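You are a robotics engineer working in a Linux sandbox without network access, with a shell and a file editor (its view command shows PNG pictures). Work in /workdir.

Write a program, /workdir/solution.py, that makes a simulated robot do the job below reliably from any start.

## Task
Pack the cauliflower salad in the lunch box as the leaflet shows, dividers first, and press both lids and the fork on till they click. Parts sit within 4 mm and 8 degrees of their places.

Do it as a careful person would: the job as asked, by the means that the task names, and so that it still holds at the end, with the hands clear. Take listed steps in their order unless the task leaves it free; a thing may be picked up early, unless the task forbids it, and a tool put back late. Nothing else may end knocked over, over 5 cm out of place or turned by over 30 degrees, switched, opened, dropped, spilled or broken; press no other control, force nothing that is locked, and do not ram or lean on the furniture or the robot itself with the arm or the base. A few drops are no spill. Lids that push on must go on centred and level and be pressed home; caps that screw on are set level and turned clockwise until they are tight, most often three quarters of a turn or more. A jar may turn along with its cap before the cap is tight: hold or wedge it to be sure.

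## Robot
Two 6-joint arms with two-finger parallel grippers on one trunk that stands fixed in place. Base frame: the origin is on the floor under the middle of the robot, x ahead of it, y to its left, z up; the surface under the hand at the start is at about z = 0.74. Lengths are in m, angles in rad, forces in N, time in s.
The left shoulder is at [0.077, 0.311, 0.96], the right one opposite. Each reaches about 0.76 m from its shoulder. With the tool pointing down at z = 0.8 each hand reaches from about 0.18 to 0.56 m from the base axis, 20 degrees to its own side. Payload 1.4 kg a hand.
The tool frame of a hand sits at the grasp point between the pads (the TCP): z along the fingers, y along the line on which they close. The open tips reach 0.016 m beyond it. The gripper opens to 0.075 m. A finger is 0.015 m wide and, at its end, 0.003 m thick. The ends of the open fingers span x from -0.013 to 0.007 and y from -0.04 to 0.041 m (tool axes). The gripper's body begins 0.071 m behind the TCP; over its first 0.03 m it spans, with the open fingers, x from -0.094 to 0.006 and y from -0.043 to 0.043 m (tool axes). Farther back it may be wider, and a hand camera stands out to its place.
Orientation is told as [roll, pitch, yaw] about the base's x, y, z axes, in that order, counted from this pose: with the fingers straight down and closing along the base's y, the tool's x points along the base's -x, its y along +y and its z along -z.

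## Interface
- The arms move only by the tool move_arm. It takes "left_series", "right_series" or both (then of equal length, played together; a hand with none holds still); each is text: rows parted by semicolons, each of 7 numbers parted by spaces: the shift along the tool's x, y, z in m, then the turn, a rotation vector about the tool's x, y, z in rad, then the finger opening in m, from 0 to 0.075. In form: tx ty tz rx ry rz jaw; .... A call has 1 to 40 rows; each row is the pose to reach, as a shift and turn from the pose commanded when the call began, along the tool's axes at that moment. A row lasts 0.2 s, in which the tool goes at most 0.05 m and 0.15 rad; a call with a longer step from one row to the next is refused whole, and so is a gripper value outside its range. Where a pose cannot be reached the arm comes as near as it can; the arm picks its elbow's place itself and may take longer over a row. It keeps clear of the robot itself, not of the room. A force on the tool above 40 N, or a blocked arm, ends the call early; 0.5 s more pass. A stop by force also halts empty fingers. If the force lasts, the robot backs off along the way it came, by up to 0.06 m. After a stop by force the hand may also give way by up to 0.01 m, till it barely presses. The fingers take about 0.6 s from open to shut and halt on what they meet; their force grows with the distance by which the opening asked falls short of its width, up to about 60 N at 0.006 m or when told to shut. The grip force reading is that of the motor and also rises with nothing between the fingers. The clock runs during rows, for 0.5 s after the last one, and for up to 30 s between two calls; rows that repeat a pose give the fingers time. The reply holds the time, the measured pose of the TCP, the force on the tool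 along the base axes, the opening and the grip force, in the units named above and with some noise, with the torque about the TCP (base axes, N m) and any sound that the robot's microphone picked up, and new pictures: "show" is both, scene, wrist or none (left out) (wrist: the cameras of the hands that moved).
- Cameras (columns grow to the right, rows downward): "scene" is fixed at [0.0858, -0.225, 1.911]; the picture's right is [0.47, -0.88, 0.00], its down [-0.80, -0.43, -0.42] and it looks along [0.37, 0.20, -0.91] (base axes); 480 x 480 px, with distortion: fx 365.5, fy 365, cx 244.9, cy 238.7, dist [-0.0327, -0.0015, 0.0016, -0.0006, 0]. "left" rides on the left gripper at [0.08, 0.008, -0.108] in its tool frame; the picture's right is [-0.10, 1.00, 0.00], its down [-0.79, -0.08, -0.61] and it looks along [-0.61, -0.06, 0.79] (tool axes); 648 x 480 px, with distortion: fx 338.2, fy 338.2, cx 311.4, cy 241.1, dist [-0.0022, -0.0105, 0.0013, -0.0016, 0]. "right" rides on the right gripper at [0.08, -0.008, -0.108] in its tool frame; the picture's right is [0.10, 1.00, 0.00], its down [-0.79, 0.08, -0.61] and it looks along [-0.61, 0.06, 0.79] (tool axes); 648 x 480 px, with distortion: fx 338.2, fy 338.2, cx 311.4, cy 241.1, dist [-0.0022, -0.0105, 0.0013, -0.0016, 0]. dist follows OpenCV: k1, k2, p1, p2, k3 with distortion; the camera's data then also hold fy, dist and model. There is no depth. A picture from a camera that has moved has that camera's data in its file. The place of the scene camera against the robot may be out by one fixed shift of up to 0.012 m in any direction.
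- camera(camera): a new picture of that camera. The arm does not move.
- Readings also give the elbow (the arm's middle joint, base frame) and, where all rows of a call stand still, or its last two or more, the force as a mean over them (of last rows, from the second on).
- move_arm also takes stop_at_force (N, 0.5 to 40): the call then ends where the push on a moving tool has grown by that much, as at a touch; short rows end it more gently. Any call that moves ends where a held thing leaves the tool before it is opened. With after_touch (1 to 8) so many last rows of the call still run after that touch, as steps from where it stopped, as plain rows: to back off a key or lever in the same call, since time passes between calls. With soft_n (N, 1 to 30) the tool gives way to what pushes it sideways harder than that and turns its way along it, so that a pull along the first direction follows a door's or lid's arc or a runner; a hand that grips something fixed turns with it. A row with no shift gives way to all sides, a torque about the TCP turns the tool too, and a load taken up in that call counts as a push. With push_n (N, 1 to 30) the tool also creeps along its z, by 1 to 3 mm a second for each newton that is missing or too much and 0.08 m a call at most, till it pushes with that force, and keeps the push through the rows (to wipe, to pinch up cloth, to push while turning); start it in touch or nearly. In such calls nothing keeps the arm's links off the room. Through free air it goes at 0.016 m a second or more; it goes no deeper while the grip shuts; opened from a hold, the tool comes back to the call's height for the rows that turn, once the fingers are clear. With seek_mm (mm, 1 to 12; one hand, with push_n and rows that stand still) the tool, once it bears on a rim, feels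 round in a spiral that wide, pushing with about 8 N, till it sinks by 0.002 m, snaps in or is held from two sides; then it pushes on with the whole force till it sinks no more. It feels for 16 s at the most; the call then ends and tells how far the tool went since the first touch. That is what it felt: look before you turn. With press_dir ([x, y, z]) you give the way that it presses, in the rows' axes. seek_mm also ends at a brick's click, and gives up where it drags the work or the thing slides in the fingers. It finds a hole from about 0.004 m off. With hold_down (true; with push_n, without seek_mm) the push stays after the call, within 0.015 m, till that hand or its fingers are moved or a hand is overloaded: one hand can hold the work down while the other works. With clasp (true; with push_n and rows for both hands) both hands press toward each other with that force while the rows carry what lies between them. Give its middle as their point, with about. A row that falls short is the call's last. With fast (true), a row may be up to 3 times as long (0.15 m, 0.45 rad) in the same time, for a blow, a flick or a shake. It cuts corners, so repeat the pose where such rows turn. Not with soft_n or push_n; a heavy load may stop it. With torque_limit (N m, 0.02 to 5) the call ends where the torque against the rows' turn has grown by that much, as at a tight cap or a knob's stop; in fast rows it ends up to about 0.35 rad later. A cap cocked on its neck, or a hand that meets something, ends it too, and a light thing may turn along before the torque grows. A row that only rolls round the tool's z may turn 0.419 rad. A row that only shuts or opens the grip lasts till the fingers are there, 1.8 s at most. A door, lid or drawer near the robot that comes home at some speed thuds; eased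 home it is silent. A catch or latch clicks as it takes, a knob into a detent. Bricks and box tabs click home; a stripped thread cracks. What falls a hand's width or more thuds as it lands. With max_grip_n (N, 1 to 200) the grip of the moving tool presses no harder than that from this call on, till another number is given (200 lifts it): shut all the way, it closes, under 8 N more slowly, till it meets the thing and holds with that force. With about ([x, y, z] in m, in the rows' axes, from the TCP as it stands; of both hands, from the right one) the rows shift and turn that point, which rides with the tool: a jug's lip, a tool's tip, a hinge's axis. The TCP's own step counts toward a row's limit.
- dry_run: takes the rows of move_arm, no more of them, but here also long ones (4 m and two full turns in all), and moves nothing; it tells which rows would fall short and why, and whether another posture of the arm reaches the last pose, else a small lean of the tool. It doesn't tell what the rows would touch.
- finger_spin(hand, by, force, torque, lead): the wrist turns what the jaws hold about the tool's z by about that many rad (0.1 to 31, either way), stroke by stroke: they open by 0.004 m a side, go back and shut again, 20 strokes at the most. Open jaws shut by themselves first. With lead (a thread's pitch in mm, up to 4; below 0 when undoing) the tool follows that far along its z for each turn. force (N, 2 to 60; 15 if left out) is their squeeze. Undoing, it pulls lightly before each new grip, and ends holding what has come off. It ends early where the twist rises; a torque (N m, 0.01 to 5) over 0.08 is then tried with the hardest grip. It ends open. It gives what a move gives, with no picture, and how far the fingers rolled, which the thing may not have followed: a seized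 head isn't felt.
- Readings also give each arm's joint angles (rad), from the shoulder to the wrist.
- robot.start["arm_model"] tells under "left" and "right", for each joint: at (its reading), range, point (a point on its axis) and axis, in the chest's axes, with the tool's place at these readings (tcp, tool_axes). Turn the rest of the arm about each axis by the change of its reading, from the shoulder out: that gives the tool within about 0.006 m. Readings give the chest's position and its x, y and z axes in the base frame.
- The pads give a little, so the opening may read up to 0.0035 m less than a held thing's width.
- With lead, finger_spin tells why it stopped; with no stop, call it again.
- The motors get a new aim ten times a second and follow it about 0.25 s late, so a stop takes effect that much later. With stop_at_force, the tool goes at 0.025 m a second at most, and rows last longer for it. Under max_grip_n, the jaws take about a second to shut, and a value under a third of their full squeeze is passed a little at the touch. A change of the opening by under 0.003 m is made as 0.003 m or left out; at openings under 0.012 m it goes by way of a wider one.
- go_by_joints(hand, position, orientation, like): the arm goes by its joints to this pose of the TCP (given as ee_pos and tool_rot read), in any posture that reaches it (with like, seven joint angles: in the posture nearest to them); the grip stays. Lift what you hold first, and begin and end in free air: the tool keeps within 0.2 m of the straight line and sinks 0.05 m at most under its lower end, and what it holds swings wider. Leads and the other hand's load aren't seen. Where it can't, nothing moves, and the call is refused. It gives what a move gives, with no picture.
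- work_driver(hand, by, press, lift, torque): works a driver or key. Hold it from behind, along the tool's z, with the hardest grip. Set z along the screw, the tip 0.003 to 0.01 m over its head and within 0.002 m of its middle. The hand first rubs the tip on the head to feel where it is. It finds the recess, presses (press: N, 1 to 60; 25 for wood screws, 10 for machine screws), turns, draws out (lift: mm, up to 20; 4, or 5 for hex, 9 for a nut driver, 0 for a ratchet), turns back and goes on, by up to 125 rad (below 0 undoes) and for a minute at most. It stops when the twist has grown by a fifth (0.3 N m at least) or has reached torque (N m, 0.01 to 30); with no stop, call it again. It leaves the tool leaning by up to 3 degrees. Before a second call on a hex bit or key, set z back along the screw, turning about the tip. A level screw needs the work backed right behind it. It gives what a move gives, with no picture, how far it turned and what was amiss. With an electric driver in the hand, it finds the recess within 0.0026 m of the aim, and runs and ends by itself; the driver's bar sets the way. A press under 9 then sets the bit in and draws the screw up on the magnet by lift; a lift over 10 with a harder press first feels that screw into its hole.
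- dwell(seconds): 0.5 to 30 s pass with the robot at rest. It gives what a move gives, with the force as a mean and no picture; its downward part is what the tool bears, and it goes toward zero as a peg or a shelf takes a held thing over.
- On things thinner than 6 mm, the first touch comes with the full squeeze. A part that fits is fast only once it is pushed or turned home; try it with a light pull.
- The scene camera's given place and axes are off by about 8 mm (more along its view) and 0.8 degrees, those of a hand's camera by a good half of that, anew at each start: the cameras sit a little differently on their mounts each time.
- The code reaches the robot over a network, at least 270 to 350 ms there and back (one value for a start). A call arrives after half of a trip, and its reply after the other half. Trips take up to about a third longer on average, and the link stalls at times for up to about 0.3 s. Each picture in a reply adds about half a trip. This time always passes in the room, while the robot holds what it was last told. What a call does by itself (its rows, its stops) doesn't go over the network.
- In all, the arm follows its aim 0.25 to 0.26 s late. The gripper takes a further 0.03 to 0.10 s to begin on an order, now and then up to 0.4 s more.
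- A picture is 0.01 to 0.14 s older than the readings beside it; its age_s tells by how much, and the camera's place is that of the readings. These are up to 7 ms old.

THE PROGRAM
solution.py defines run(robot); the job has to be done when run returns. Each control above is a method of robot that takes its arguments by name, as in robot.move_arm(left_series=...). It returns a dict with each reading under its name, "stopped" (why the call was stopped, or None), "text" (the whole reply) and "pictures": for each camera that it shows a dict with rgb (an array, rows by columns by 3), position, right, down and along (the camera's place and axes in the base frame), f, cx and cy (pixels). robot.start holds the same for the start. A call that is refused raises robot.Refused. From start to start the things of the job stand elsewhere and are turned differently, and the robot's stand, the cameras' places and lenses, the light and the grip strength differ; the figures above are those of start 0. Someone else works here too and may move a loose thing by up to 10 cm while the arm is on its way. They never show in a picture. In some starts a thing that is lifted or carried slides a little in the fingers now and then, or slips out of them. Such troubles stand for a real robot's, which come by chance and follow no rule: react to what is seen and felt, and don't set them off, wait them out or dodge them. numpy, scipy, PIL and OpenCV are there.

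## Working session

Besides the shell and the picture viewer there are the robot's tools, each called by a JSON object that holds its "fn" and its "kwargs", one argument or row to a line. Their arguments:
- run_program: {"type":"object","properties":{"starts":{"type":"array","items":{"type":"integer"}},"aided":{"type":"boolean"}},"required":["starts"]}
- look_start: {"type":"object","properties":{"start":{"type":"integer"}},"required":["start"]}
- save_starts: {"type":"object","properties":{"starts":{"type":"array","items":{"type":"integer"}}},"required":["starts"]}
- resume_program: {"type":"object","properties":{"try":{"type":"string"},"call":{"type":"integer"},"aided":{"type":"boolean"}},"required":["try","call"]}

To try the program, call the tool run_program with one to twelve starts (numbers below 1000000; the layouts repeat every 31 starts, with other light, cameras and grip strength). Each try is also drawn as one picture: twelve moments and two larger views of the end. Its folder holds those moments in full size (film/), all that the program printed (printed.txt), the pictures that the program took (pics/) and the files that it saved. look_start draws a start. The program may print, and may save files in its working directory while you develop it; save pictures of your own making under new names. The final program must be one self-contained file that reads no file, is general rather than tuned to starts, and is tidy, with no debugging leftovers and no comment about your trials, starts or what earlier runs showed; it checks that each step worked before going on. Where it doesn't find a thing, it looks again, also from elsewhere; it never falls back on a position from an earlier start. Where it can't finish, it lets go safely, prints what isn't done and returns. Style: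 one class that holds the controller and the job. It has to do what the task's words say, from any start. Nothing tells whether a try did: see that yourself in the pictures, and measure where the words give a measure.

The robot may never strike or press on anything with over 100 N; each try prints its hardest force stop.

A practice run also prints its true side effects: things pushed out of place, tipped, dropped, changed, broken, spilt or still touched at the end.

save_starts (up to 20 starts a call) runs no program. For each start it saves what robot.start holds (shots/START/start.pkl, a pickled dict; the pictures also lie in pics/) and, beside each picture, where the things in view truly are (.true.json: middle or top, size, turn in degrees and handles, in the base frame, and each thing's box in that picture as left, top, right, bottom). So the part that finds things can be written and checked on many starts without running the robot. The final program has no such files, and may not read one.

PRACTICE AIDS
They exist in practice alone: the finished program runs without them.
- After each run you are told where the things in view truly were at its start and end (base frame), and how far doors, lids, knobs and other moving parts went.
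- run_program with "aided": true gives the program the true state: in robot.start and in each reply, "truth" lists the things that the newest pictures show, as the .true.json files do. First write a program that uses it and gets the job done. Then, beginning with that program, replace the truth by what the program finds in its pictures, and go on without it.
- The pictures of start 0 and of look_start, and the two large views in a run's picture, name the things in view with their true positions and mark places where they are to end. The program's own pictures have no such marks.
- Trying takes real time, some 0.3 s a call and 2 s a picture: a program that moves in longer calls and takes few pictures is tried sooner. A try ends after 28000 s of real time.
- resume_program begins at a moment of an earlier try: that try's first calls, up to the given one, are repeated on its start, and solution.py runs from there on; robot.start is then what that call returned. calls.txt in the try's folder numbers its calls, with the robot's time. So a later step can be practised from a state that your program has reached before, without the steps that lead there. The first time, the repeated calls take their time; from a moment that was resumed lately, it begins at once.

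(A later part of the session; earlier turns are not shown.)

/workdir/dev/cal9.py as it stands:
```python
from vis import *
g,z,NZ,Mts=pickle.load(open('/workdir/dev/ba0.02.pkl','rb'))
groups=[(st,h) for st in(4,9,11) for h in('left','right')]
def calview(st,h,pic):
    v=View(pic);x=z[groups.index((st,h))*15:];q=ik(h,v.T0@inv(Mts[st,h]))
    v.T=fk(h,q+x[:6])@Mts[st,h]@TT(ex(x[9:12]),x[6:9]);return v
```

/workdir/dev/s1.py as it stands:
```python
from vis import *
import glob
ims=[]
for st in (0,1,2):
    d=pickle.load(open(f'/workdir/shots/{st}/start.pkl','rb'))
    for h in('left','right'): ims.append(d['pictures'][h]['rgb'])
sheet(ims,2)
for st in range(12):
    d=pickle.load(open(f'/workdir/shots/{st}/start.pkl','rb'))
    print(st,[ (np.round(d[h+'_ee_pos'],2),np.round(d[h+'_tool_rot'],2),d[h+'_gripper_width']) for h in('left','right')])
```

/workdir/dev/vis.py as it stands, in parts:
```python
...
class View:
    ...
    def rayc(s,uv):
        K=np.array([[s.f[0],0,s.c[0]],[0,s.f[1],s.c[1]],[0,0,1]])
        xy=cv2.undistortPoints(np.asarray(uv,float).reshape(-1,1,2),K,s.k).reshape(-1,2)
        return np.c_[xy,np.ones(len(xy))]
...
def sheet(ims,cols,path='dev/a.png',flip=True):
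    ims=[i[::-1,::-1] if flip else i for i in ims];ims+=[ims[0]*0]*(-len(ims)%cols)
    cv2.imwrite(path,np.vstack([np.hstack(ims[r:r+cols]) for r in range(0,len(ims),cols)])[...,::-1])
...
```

View /workdir/dev/a.png

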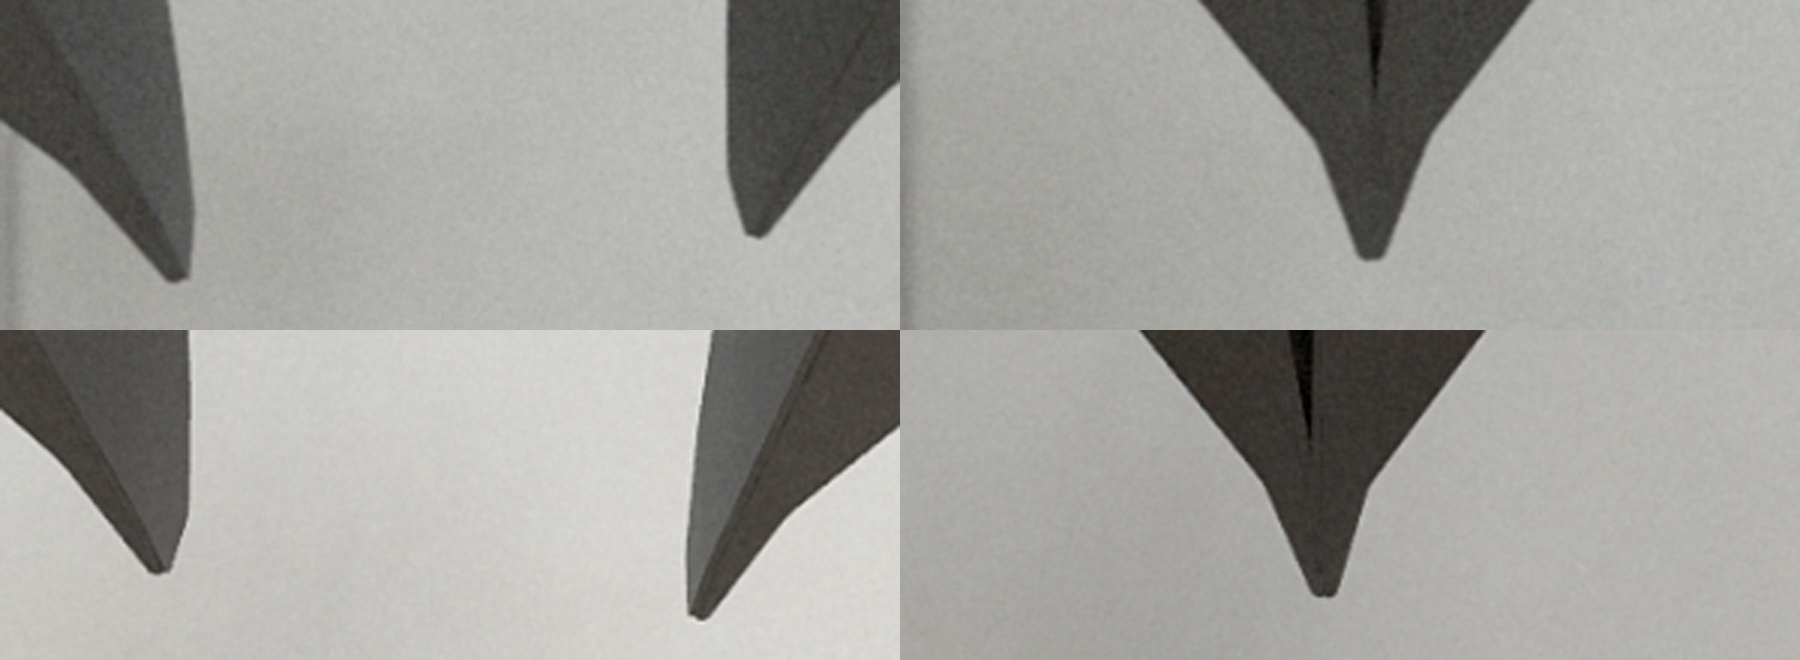

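```bash
cd /workdir; echo $PYTHONPATH; OMP_NUM_THREADS=1 python dev/s1.py
```

```text
0 [(array([0.26, 0.46, 1.02]), array([ 0.  , -0.01,  0.01]), 0.0751), (array([ 0.31, -0.13,  0.96]), array([ 0.01, -0.02,  0.02]), 0.0751)]
1 [(array([0.27, 0.29, 0.96]), array([ 0.  , -0.01, -0.  ]), 0.0749), (array([ 0.27, -0.01,  0.96]), array([ 0.02, -0.  ,  0.02]), 0.0749)]
2 [(array([0.29, 0.28, 1.02]), array([ 0.  , -0.01, -0.01]), 0.0749), (array([ 0.27, -0.02,  0.96]), array([0.02, 0.  , 0.02]), 0.0749)]
3 [(array([0.36, 0.18, 0.96]), array([ 0.  , -0.02, -0.01]), 0.075), (array([ 0.31, -0.11,  0.98]), array([ 0.  , -0.01,  0.02]), 0.075)]
4 [(array([0.33, 0.22, 0.99]), array([-0.01, -0.02, -0.01]), 0.075), (array([ 0.32, -0.09,  0.96]), array([ 0.02, -0.  ,  0.01]), 0.075)]
5 [(array([0.25, 0.48, 0.96]), array([-0.01,  0.01,  0.01]), 0.075), (array([ 0.32, -0.09,  0.96]), array([ 0.02, -0.  ,  0.01]), 0.075)]
6 [(array([0.29, 0.17, 1.02]), array([ 0.  , -0.  , -0.01]), 0.075), (array([ 0.32, -0.1 ,  0.99]), array([ 0.02, -0.  ,  0.01]), 0.075)]
7 [(array([0.18, 0.52, 0.98]), array([0.  , 0.01, 0.01]), 0.0751), (array([0.27, 0.03, 0.96]), array([0.02, 0.  , 0.02]), 0.0751)]
8 [(array([0.32, 0.24, 0.96]), array([-0.01, -0.01, -0.01]), 0.075), (array([ 0.27, -0.06,  0.96]), array([ 0.  , -0.02,  0.02]), 0.075)]
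9 [(array([0.27, 0.45, 0.96]), array([-0.01,  0.03,  0.01]), 0.075), (array([ 0.3 , -0.14,  0.96]), array([0.02, 0.  , 0.01]), 0.075)]
10 [(array([0.3 , 0.26, 0.98]), array([-0.  , -0.01, -0.01]), 0.0749), (array([ 0.27, -0.05,  1.  ]), array([-0.  , -0.02,  0.01]), 0.0749)]
11 [(array([0.34, 0.33, 0.96]), array([-0.01, -0.01, -0.02]), 0.0749), (array([ 0.27, -0.03,  0.96]), array([0.02, 0.  , 0.02]), 0.0749)]
```

View /workdir/dev/a.png

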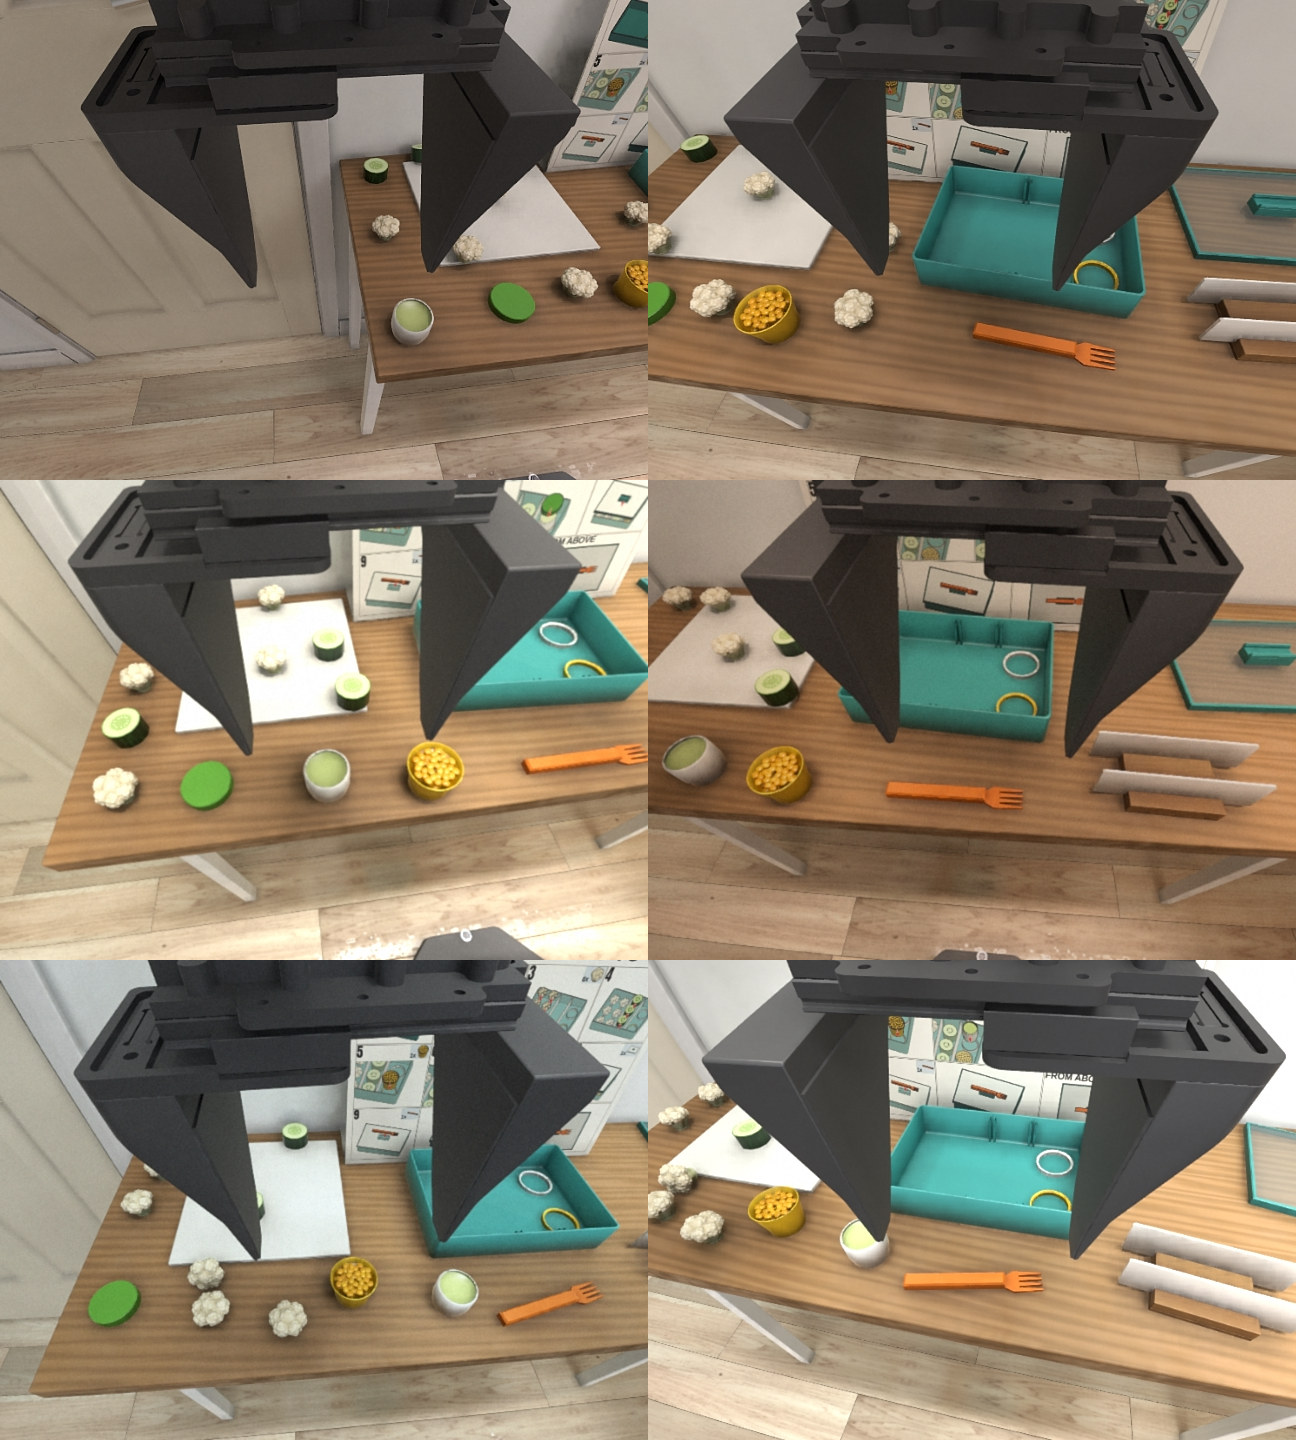

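View /workdir/runs/003_start1/pics/011_left.png

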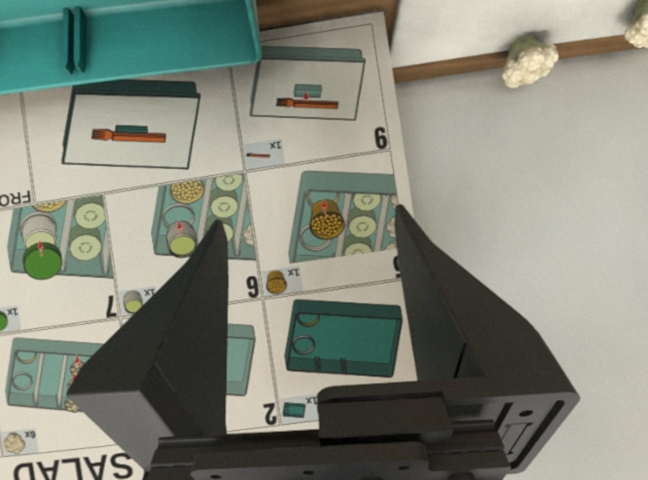

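```bash
cd /workdir; cat > dev/s2.py <<'E'
import json,glob,numpy as np,cv2
im=np.full((3*420,4*480,3),255,np.uint8)
ALL={}
for st in range(12):
    T=[]
    for f in glob.glob(f'/workdir/shots/{st}/pics/*.true.json'):
        for t in json.load(open(f))['things']:
            if not any(u['name']==t['name'] and u['centre']==t['centre'] for u in T): T.append(t)
    ALL[st]=T
    o=np.array([(st%4)*480,(st//4)*420])
    px=lambda x,y:tuple((o+[240-y*370,380-x*450*370/450]).astype(int))
    cv2.putText(im,str(st),tuple(o+[5,25]),0,.8,(0,0,0),2)
    for s in(.3,-.3):
        for r,c in((.48,(200,200,200)),(.56,(200,230,200)),(.645,(200,200,250))):
            cv2.polylines(im,[np.array([px(.06+r*np.cos(a),s+r*np.sin(a)) for a in np.linspace(-1,1,30)*1.0])],False,c,1)
        cv2.circle(im,px(.06,s),4,(0,0,0),-1)
    for t in T:
        x,y,_=t['centre'];a=np.radians(t['yaw']);l,w,_=t['size'];n=t['name']
        c={'raw floret':(150,150,150),'cucumber chunk':(0,100,0),'sweet corn cup':(0,200,250),'dressing pot':(200,100,200),'dressing pot lid':(0,220,0)}.get(n)
        if c: cv2.circle(im,px(x,y),int(l/2*370),c,-1); 
        else: cv2.polylines(im,[np.array([px(x+u*l/2*np.cos(a)-v*w/2*np.sin(a),y+u*l/2*np.sin(a)+v*w/2*np.cos(a)) for u,v in((1,1),(1,-1),(-1,-1),(-1,1))])],True,(150,100,0),1)
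        if t['tilt']: cv2.putText(im,str(t['tilt']),px(x,y),0,.45,(0,0,255),1)
    print(st,len(T))
cv2.imwrite('/workdir/dev/a.png',im)
json.dump(ALL,open('/workdir/dev/layouts.json','w'))
E
python dev/s2.py
```

```text
0 16
1 16
2 16
3 16
4 16
5 16
6 16
7 16
8 16
9 16
10 16
11 16
```

View /workdir/dev/a.png

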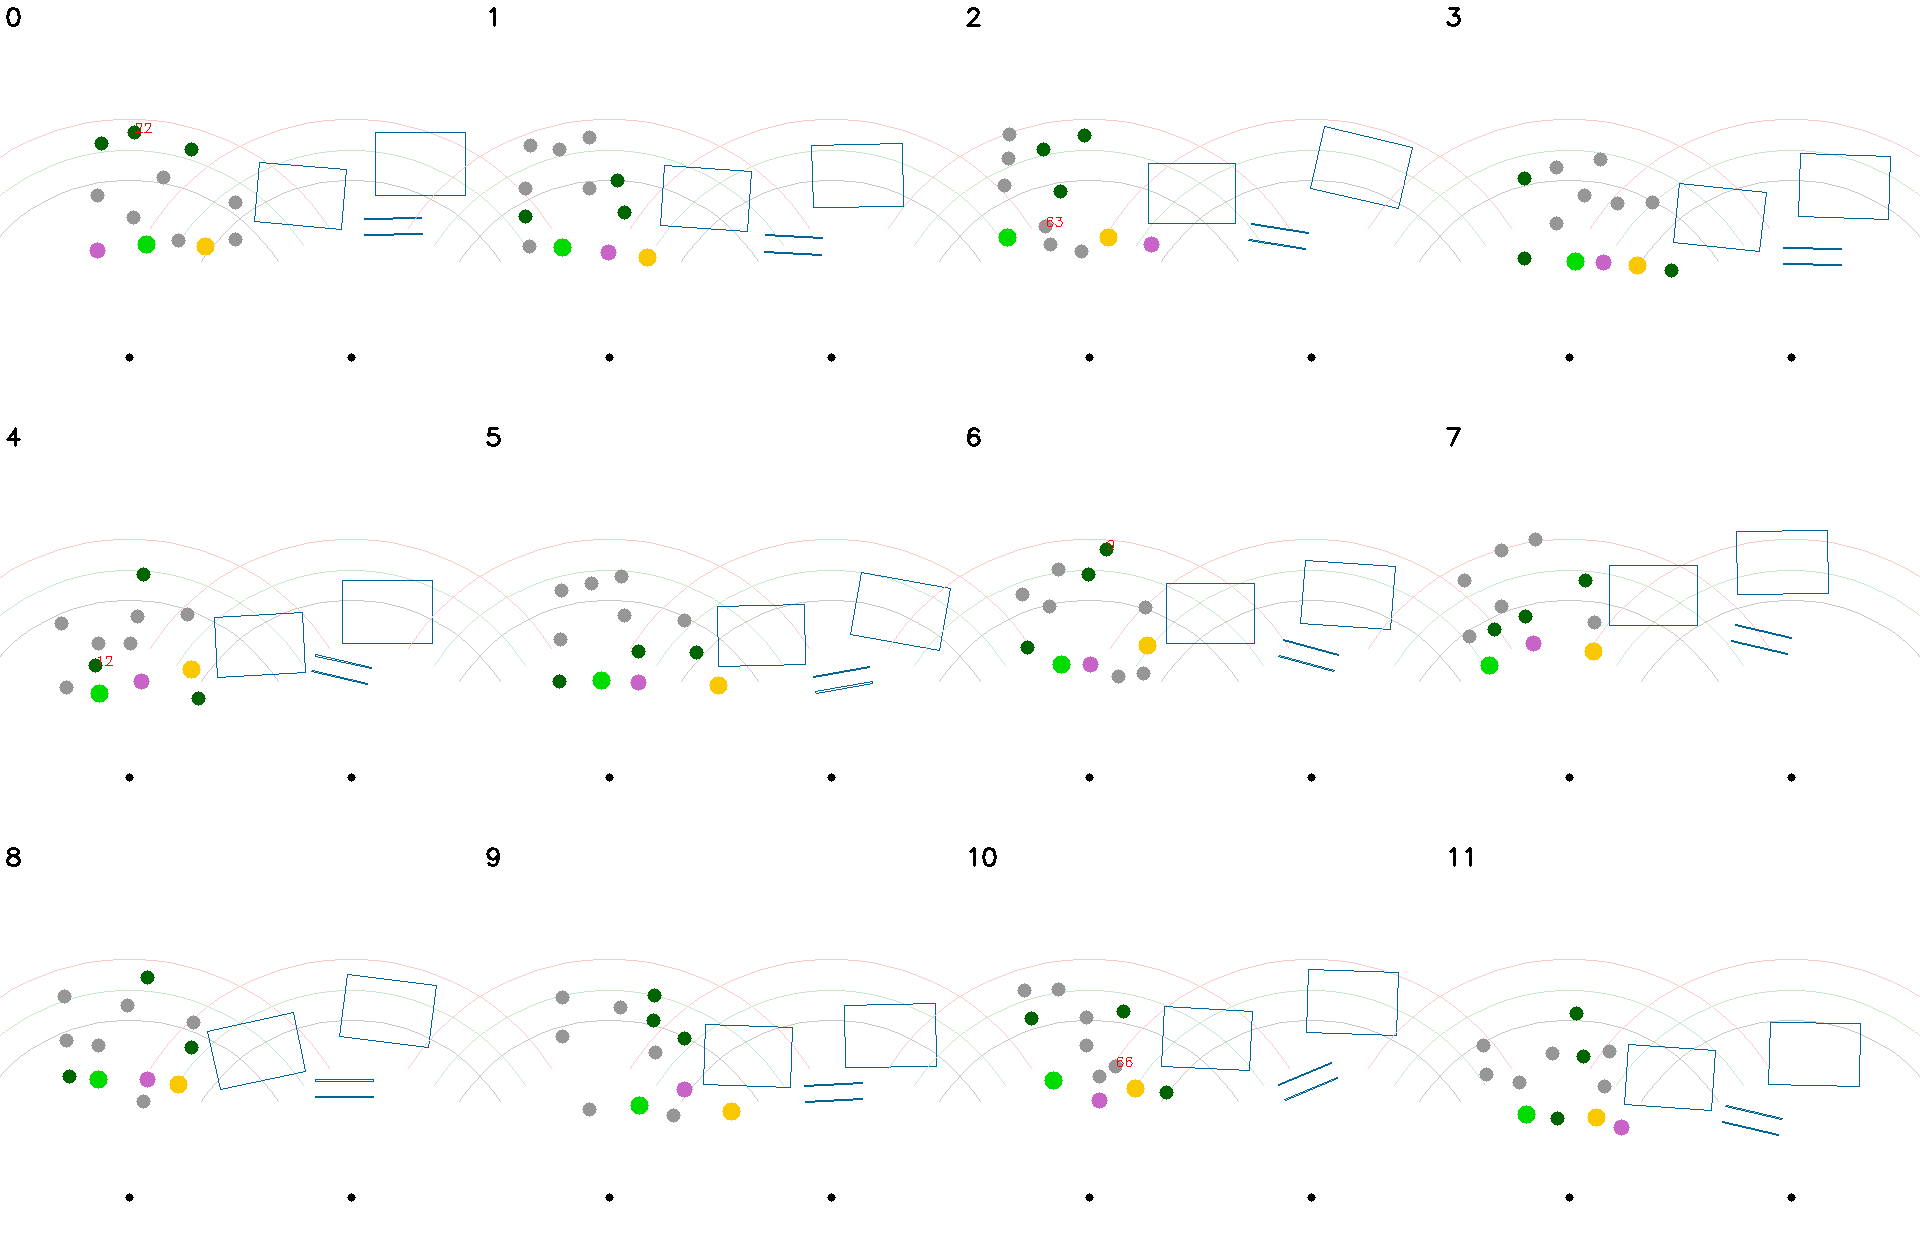

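```bash
cd /workdir; grep -n "def grav" -A8 dev/t5.py; python - <<'E'
import sys;sys.path.insert(0,'dev')
from cal9 import *
print(np.degrees(z[90:105]).round(2), z[104])
# fingertip pixels back-projected with the bundle-adjusted mounts
for gi,(st,h) in enumerate(groups):
    x=z[gi*15:];M=Mts[st,h]@TT(ex(x[9:12]),x[6:9])
    L=[l[3] for l in pickle.load(open(f'runs/004_start{st}/log.pkl','rb')) if l[0]=='box' and l[1]==h]
    ims=np.array([l['pictures'][h]['rgb'] for l in L]).astype(np.float32)
    print(st,h,len(L),np.round([l[h+'_gripper_width'] for l in L],4)[:6],Mts[st,h][:3,3],(x[6:9]*1000).round(1), 'fingerRGB',ims[:,440:470,250:400].mean((1,2))[[0,5,10,15]].round(0).tolist())
    if gi==0: out=[]
    out.append(cv2.resize(np.median(ims[:10],0).astype(np.uint8)[150:330,170:470],None,fx=2,fy=2))
sheet(out,2)
E
```

```text
5:def grav(h,q):
6-    T,P,A=fk(h,q,True)
7-    ms=[(1.2,(P[1]+P[2])/2,1),(1.0,(P[2]+P[3])/2,2),(.45,(P[3]+P[4])/2,3),(.4,P[4],4),(.7,(T@[-.04,0,-.1,1])[:3],5)]
8-    return np.array([sum(np.cross(c-P[j],[0,0,-9.81*m])@A[j] for m,c,k in ms if k>=j) for j in range(6)])
9-def run(mode,verbose=True):
10-  for st in(4,9,11):
11-   for h in('left','right'):
12-    M=[m for m in meta if m['st']==st and m['h']==h]
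13-    Mt=np.mean([inv(m['tool'])@m['T0'] for m in M],0);u,_,vv=np.linalg.svd(Mt[:3,:3]);Mt[:3,:3]=u@vv
[-0.14 -0.07  0.01 -0.08 -0.13 -0.08  0.    0.03 -0.1   0.7   0.03 -0.2   0.64  0.49 -0.  ] -6.603785529268022e-05
4 left 26 [0.075 0.075 0.075 0.075 0.075 0.075] [ 0.0797  0.0083 -0.1077] [ 6.1  2.  11.8] fingerRGB [[41.0, 42.0, 41.0], [45.0, 44.0, 42.0], [50.0, 49.0, 48.0], [47.0, 47.0, 46.0]]
4 right 26 [0.075 0.075 0.075 0.075 0.075 0.075] [ 0.0795 -0.0083 -0.1084] [-1.1  0.4 -1.1] fingerRGB [[54.0, 56.0, 58.0], [47.0, 48.0, 49.0], [49.0, 50.0, 52.0], [52.0, 53.0, 55.0]]
9 left 26 [0.075 0.075 0.075 0.075 0.075 0.075] [ 0.08    0.0082 -0.1078] [-0.6 11.2  5.5] fingerRGB [[45.0, 44.0, 43.0], [48.0, 47.0, 46.0], [47.0, 45.0, 44.0], [55.0, 54.0, 53.0]]
9 right 26 [0.075 0.075 0.075 0.075 0.075 0.075] [ 0.0794 -0.008  -0.1083] [-7.4  4.3 -3.6] fingerRGB [[34.0, 33.0, 33.0], [42.0, 42.0, 41.0], [39.0, 38.0, 38.0], [44.0, 44.0, 43.0]]
11 left 26 [0.0749 0.0749 0.0749 0.0749 0.0749 0.0749] [ 0.0797  0.0073 -0.1077] [ 7.   0.9 -7.2] fingerRGB [[58.0, 61.0, 60.0], [50.0, 53.0, 52.0], [58.0, 61.0, 60.0], [54.0, 57.0, 56.0]]
11 right 26 [0.0749 0.0749 0.0749 0.0749 0.0749 0.0749] [ 0.08   -0.0075 -0.1086] [-0.5  0.5  2. ] fingerRGB [[41.0, 41.0, 39.0], [49.0, 49.0, 47.0], [55.0, 55.0, 53.0], [52.0, 52.0, 50.0]]
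```

View /workdir/dev/a.png

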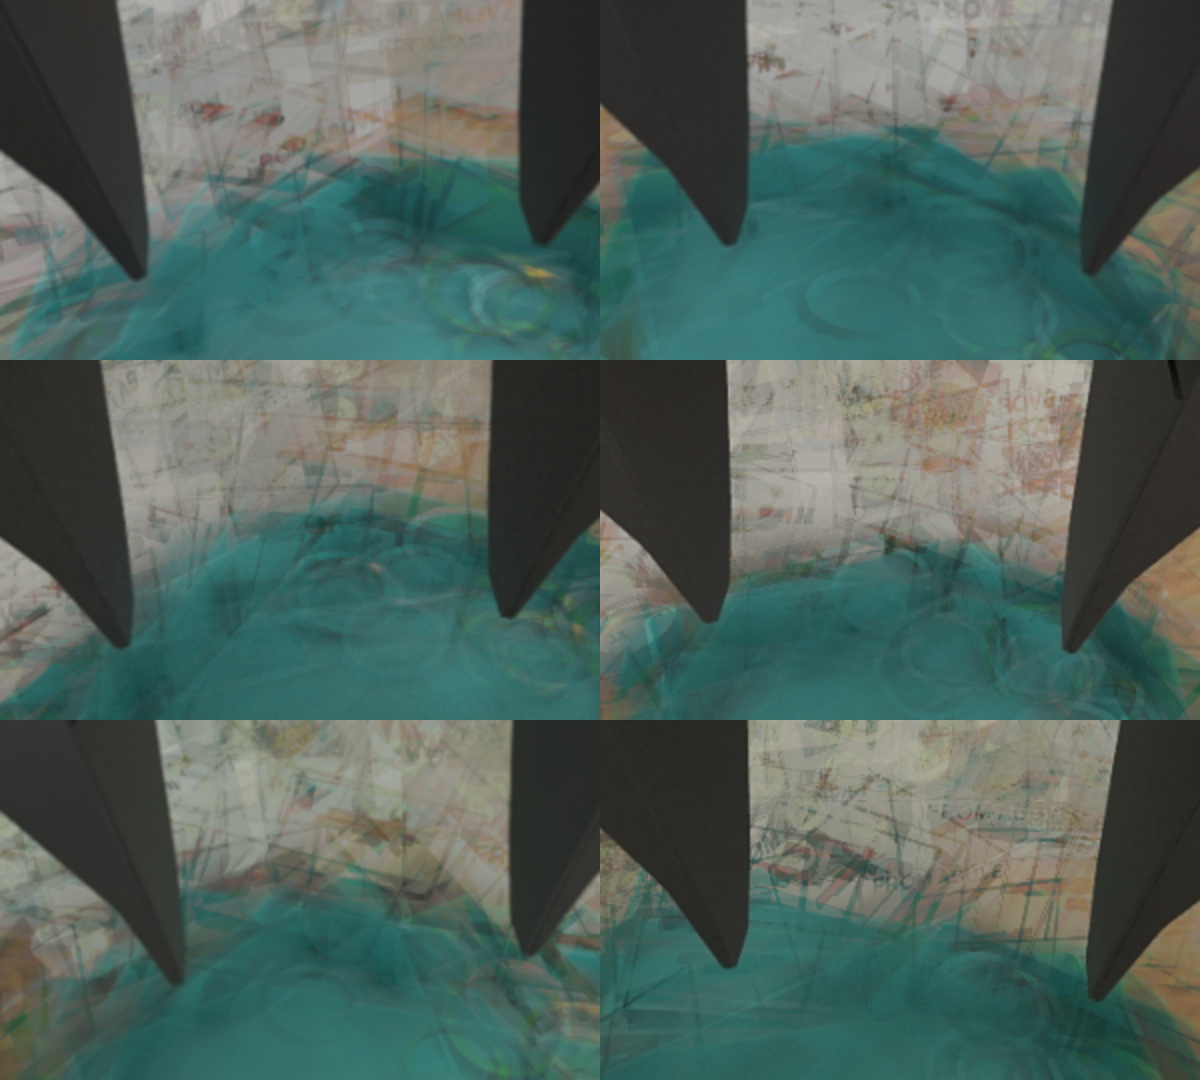

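```bash
cd /workdir; cat > dev/s3.py <<'E'
from cal9 import *
def tips(ims):
    light=np.mean([im.max(2) for im in ims],0).astype(np.float32)
    sm=cv2.GaussianBlur(light,(0,0),1)
    level=(np.median(sm[440:,250:400])+np.median(sm[100:170,200:450]))/2
    n,l=cv2.connectedComponents((sm<level).astype(np.uint8));m=l==np.bincount(l[440:,250:400].ravel()).argmax()
    out=[]
    for a,b in((120,324),(324,528)):
        v,u=np.nonzero(m[:,a:b]);u0=int(round(u[v<=v.min()+2].mean()))+a;v0=v.min()
        p=cv2.resize(light[v0-8:v0+13,u0-12:u0+13],None,fx=8,fy=8,interpolation=cv2.INTER_CUBIC)
        lv=(np.median(p[:32])+p[120:].min())/2
        v,u=np.nonzero(p<lv);top=np.sort(v)[20];k=v<top+16
        out.append([(u[k].mean()+.5)/8-.5+u0-12,(top+.5)/8-.5+v0-8])
    return np.array(out)
for gi,(st,h) in enumerate(groups):
    x=z[gi*15:];M=Mts[st,h]@TT(ex(x[9:12]),x[6:9])
    L=[l[3] for l in pickle.load(open(f'runs/004_start{st}/log.pkl','rb')) if l[0]=='box' and l[1]==h]
    ims=[l['pictures'][h]['rgb'] for l in L];v=View(L[0]['pictures'][h])
    for sel in(ims[:10],ims[12:24]):
        t=tips(sel);d=v.rayc(t);
        w=d@M[:3,:3].T;e=M[:3,3]
        # depth such that both tips have the same z and lie 78 mm apart
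        w=w/w[:,2:];s=.078/np.linalg.norm(w[0]-w[1]);P=e+s*w
        print(st,h,t.round(2).ravel(),(P.mean(0)*1000).round(1),((P[1]-P[0])*1000).round(1))
E
OMP_NUM_THREADS=1 python dev/s3.py
```

```text
4 left [198.38 206.69 401.21 189.31] [ 6.2  1.4 13.1] [ 0.4 78.   0. ]
4 left [198.32 206.69 401.2  189.44] [ 6.2  1.4 13. ] [ 0.4 78.   0. ]
4 right [223.87 191.94 405.07 206.69] [ 5.8 -0.5 15.9] [ 0.5 78.   0. ]
4 right [199.96 144.44 405.11 206.56] [23.2 -5.1  1.5] [-17.3  76.1   0. ]
9 left [215.12 200.19 409.12 185.44] [ 2.2 -1.   9.4] [-0.7 78.   0. ]
9 left [215.06 200.31 409.06 185.44] [ 2.2 -1.   9.4] [-0.6 78.   0. ]
9 right [233.72 182.81 414.73 198.06] [ 6.6 -1.  13.2] [-0.3 78.   0. ]
9 right [233.8  182.81 414.6  198.06] [ 6.5 -1.  13.4] [-0.4 78.   0. ]
11 left [204.86 211.31 381.6  196.94] [ 6.1 -0.2 13.3] [-0.3 78.   0. ]
11 left [204.7  211.44 381.88 197.06] [ 6.2 -0.1 13. ] [-0.3 78.   0. ]
11 right [226.71 161.56 405.18 205.19] [11.1  2.7 19.8] [-13.1  76.9   0. ]
11 right [220.57 188.81 405.17 205.19] [ 6.7  0.8 16.4] [-0.3 78.   0. ]
```

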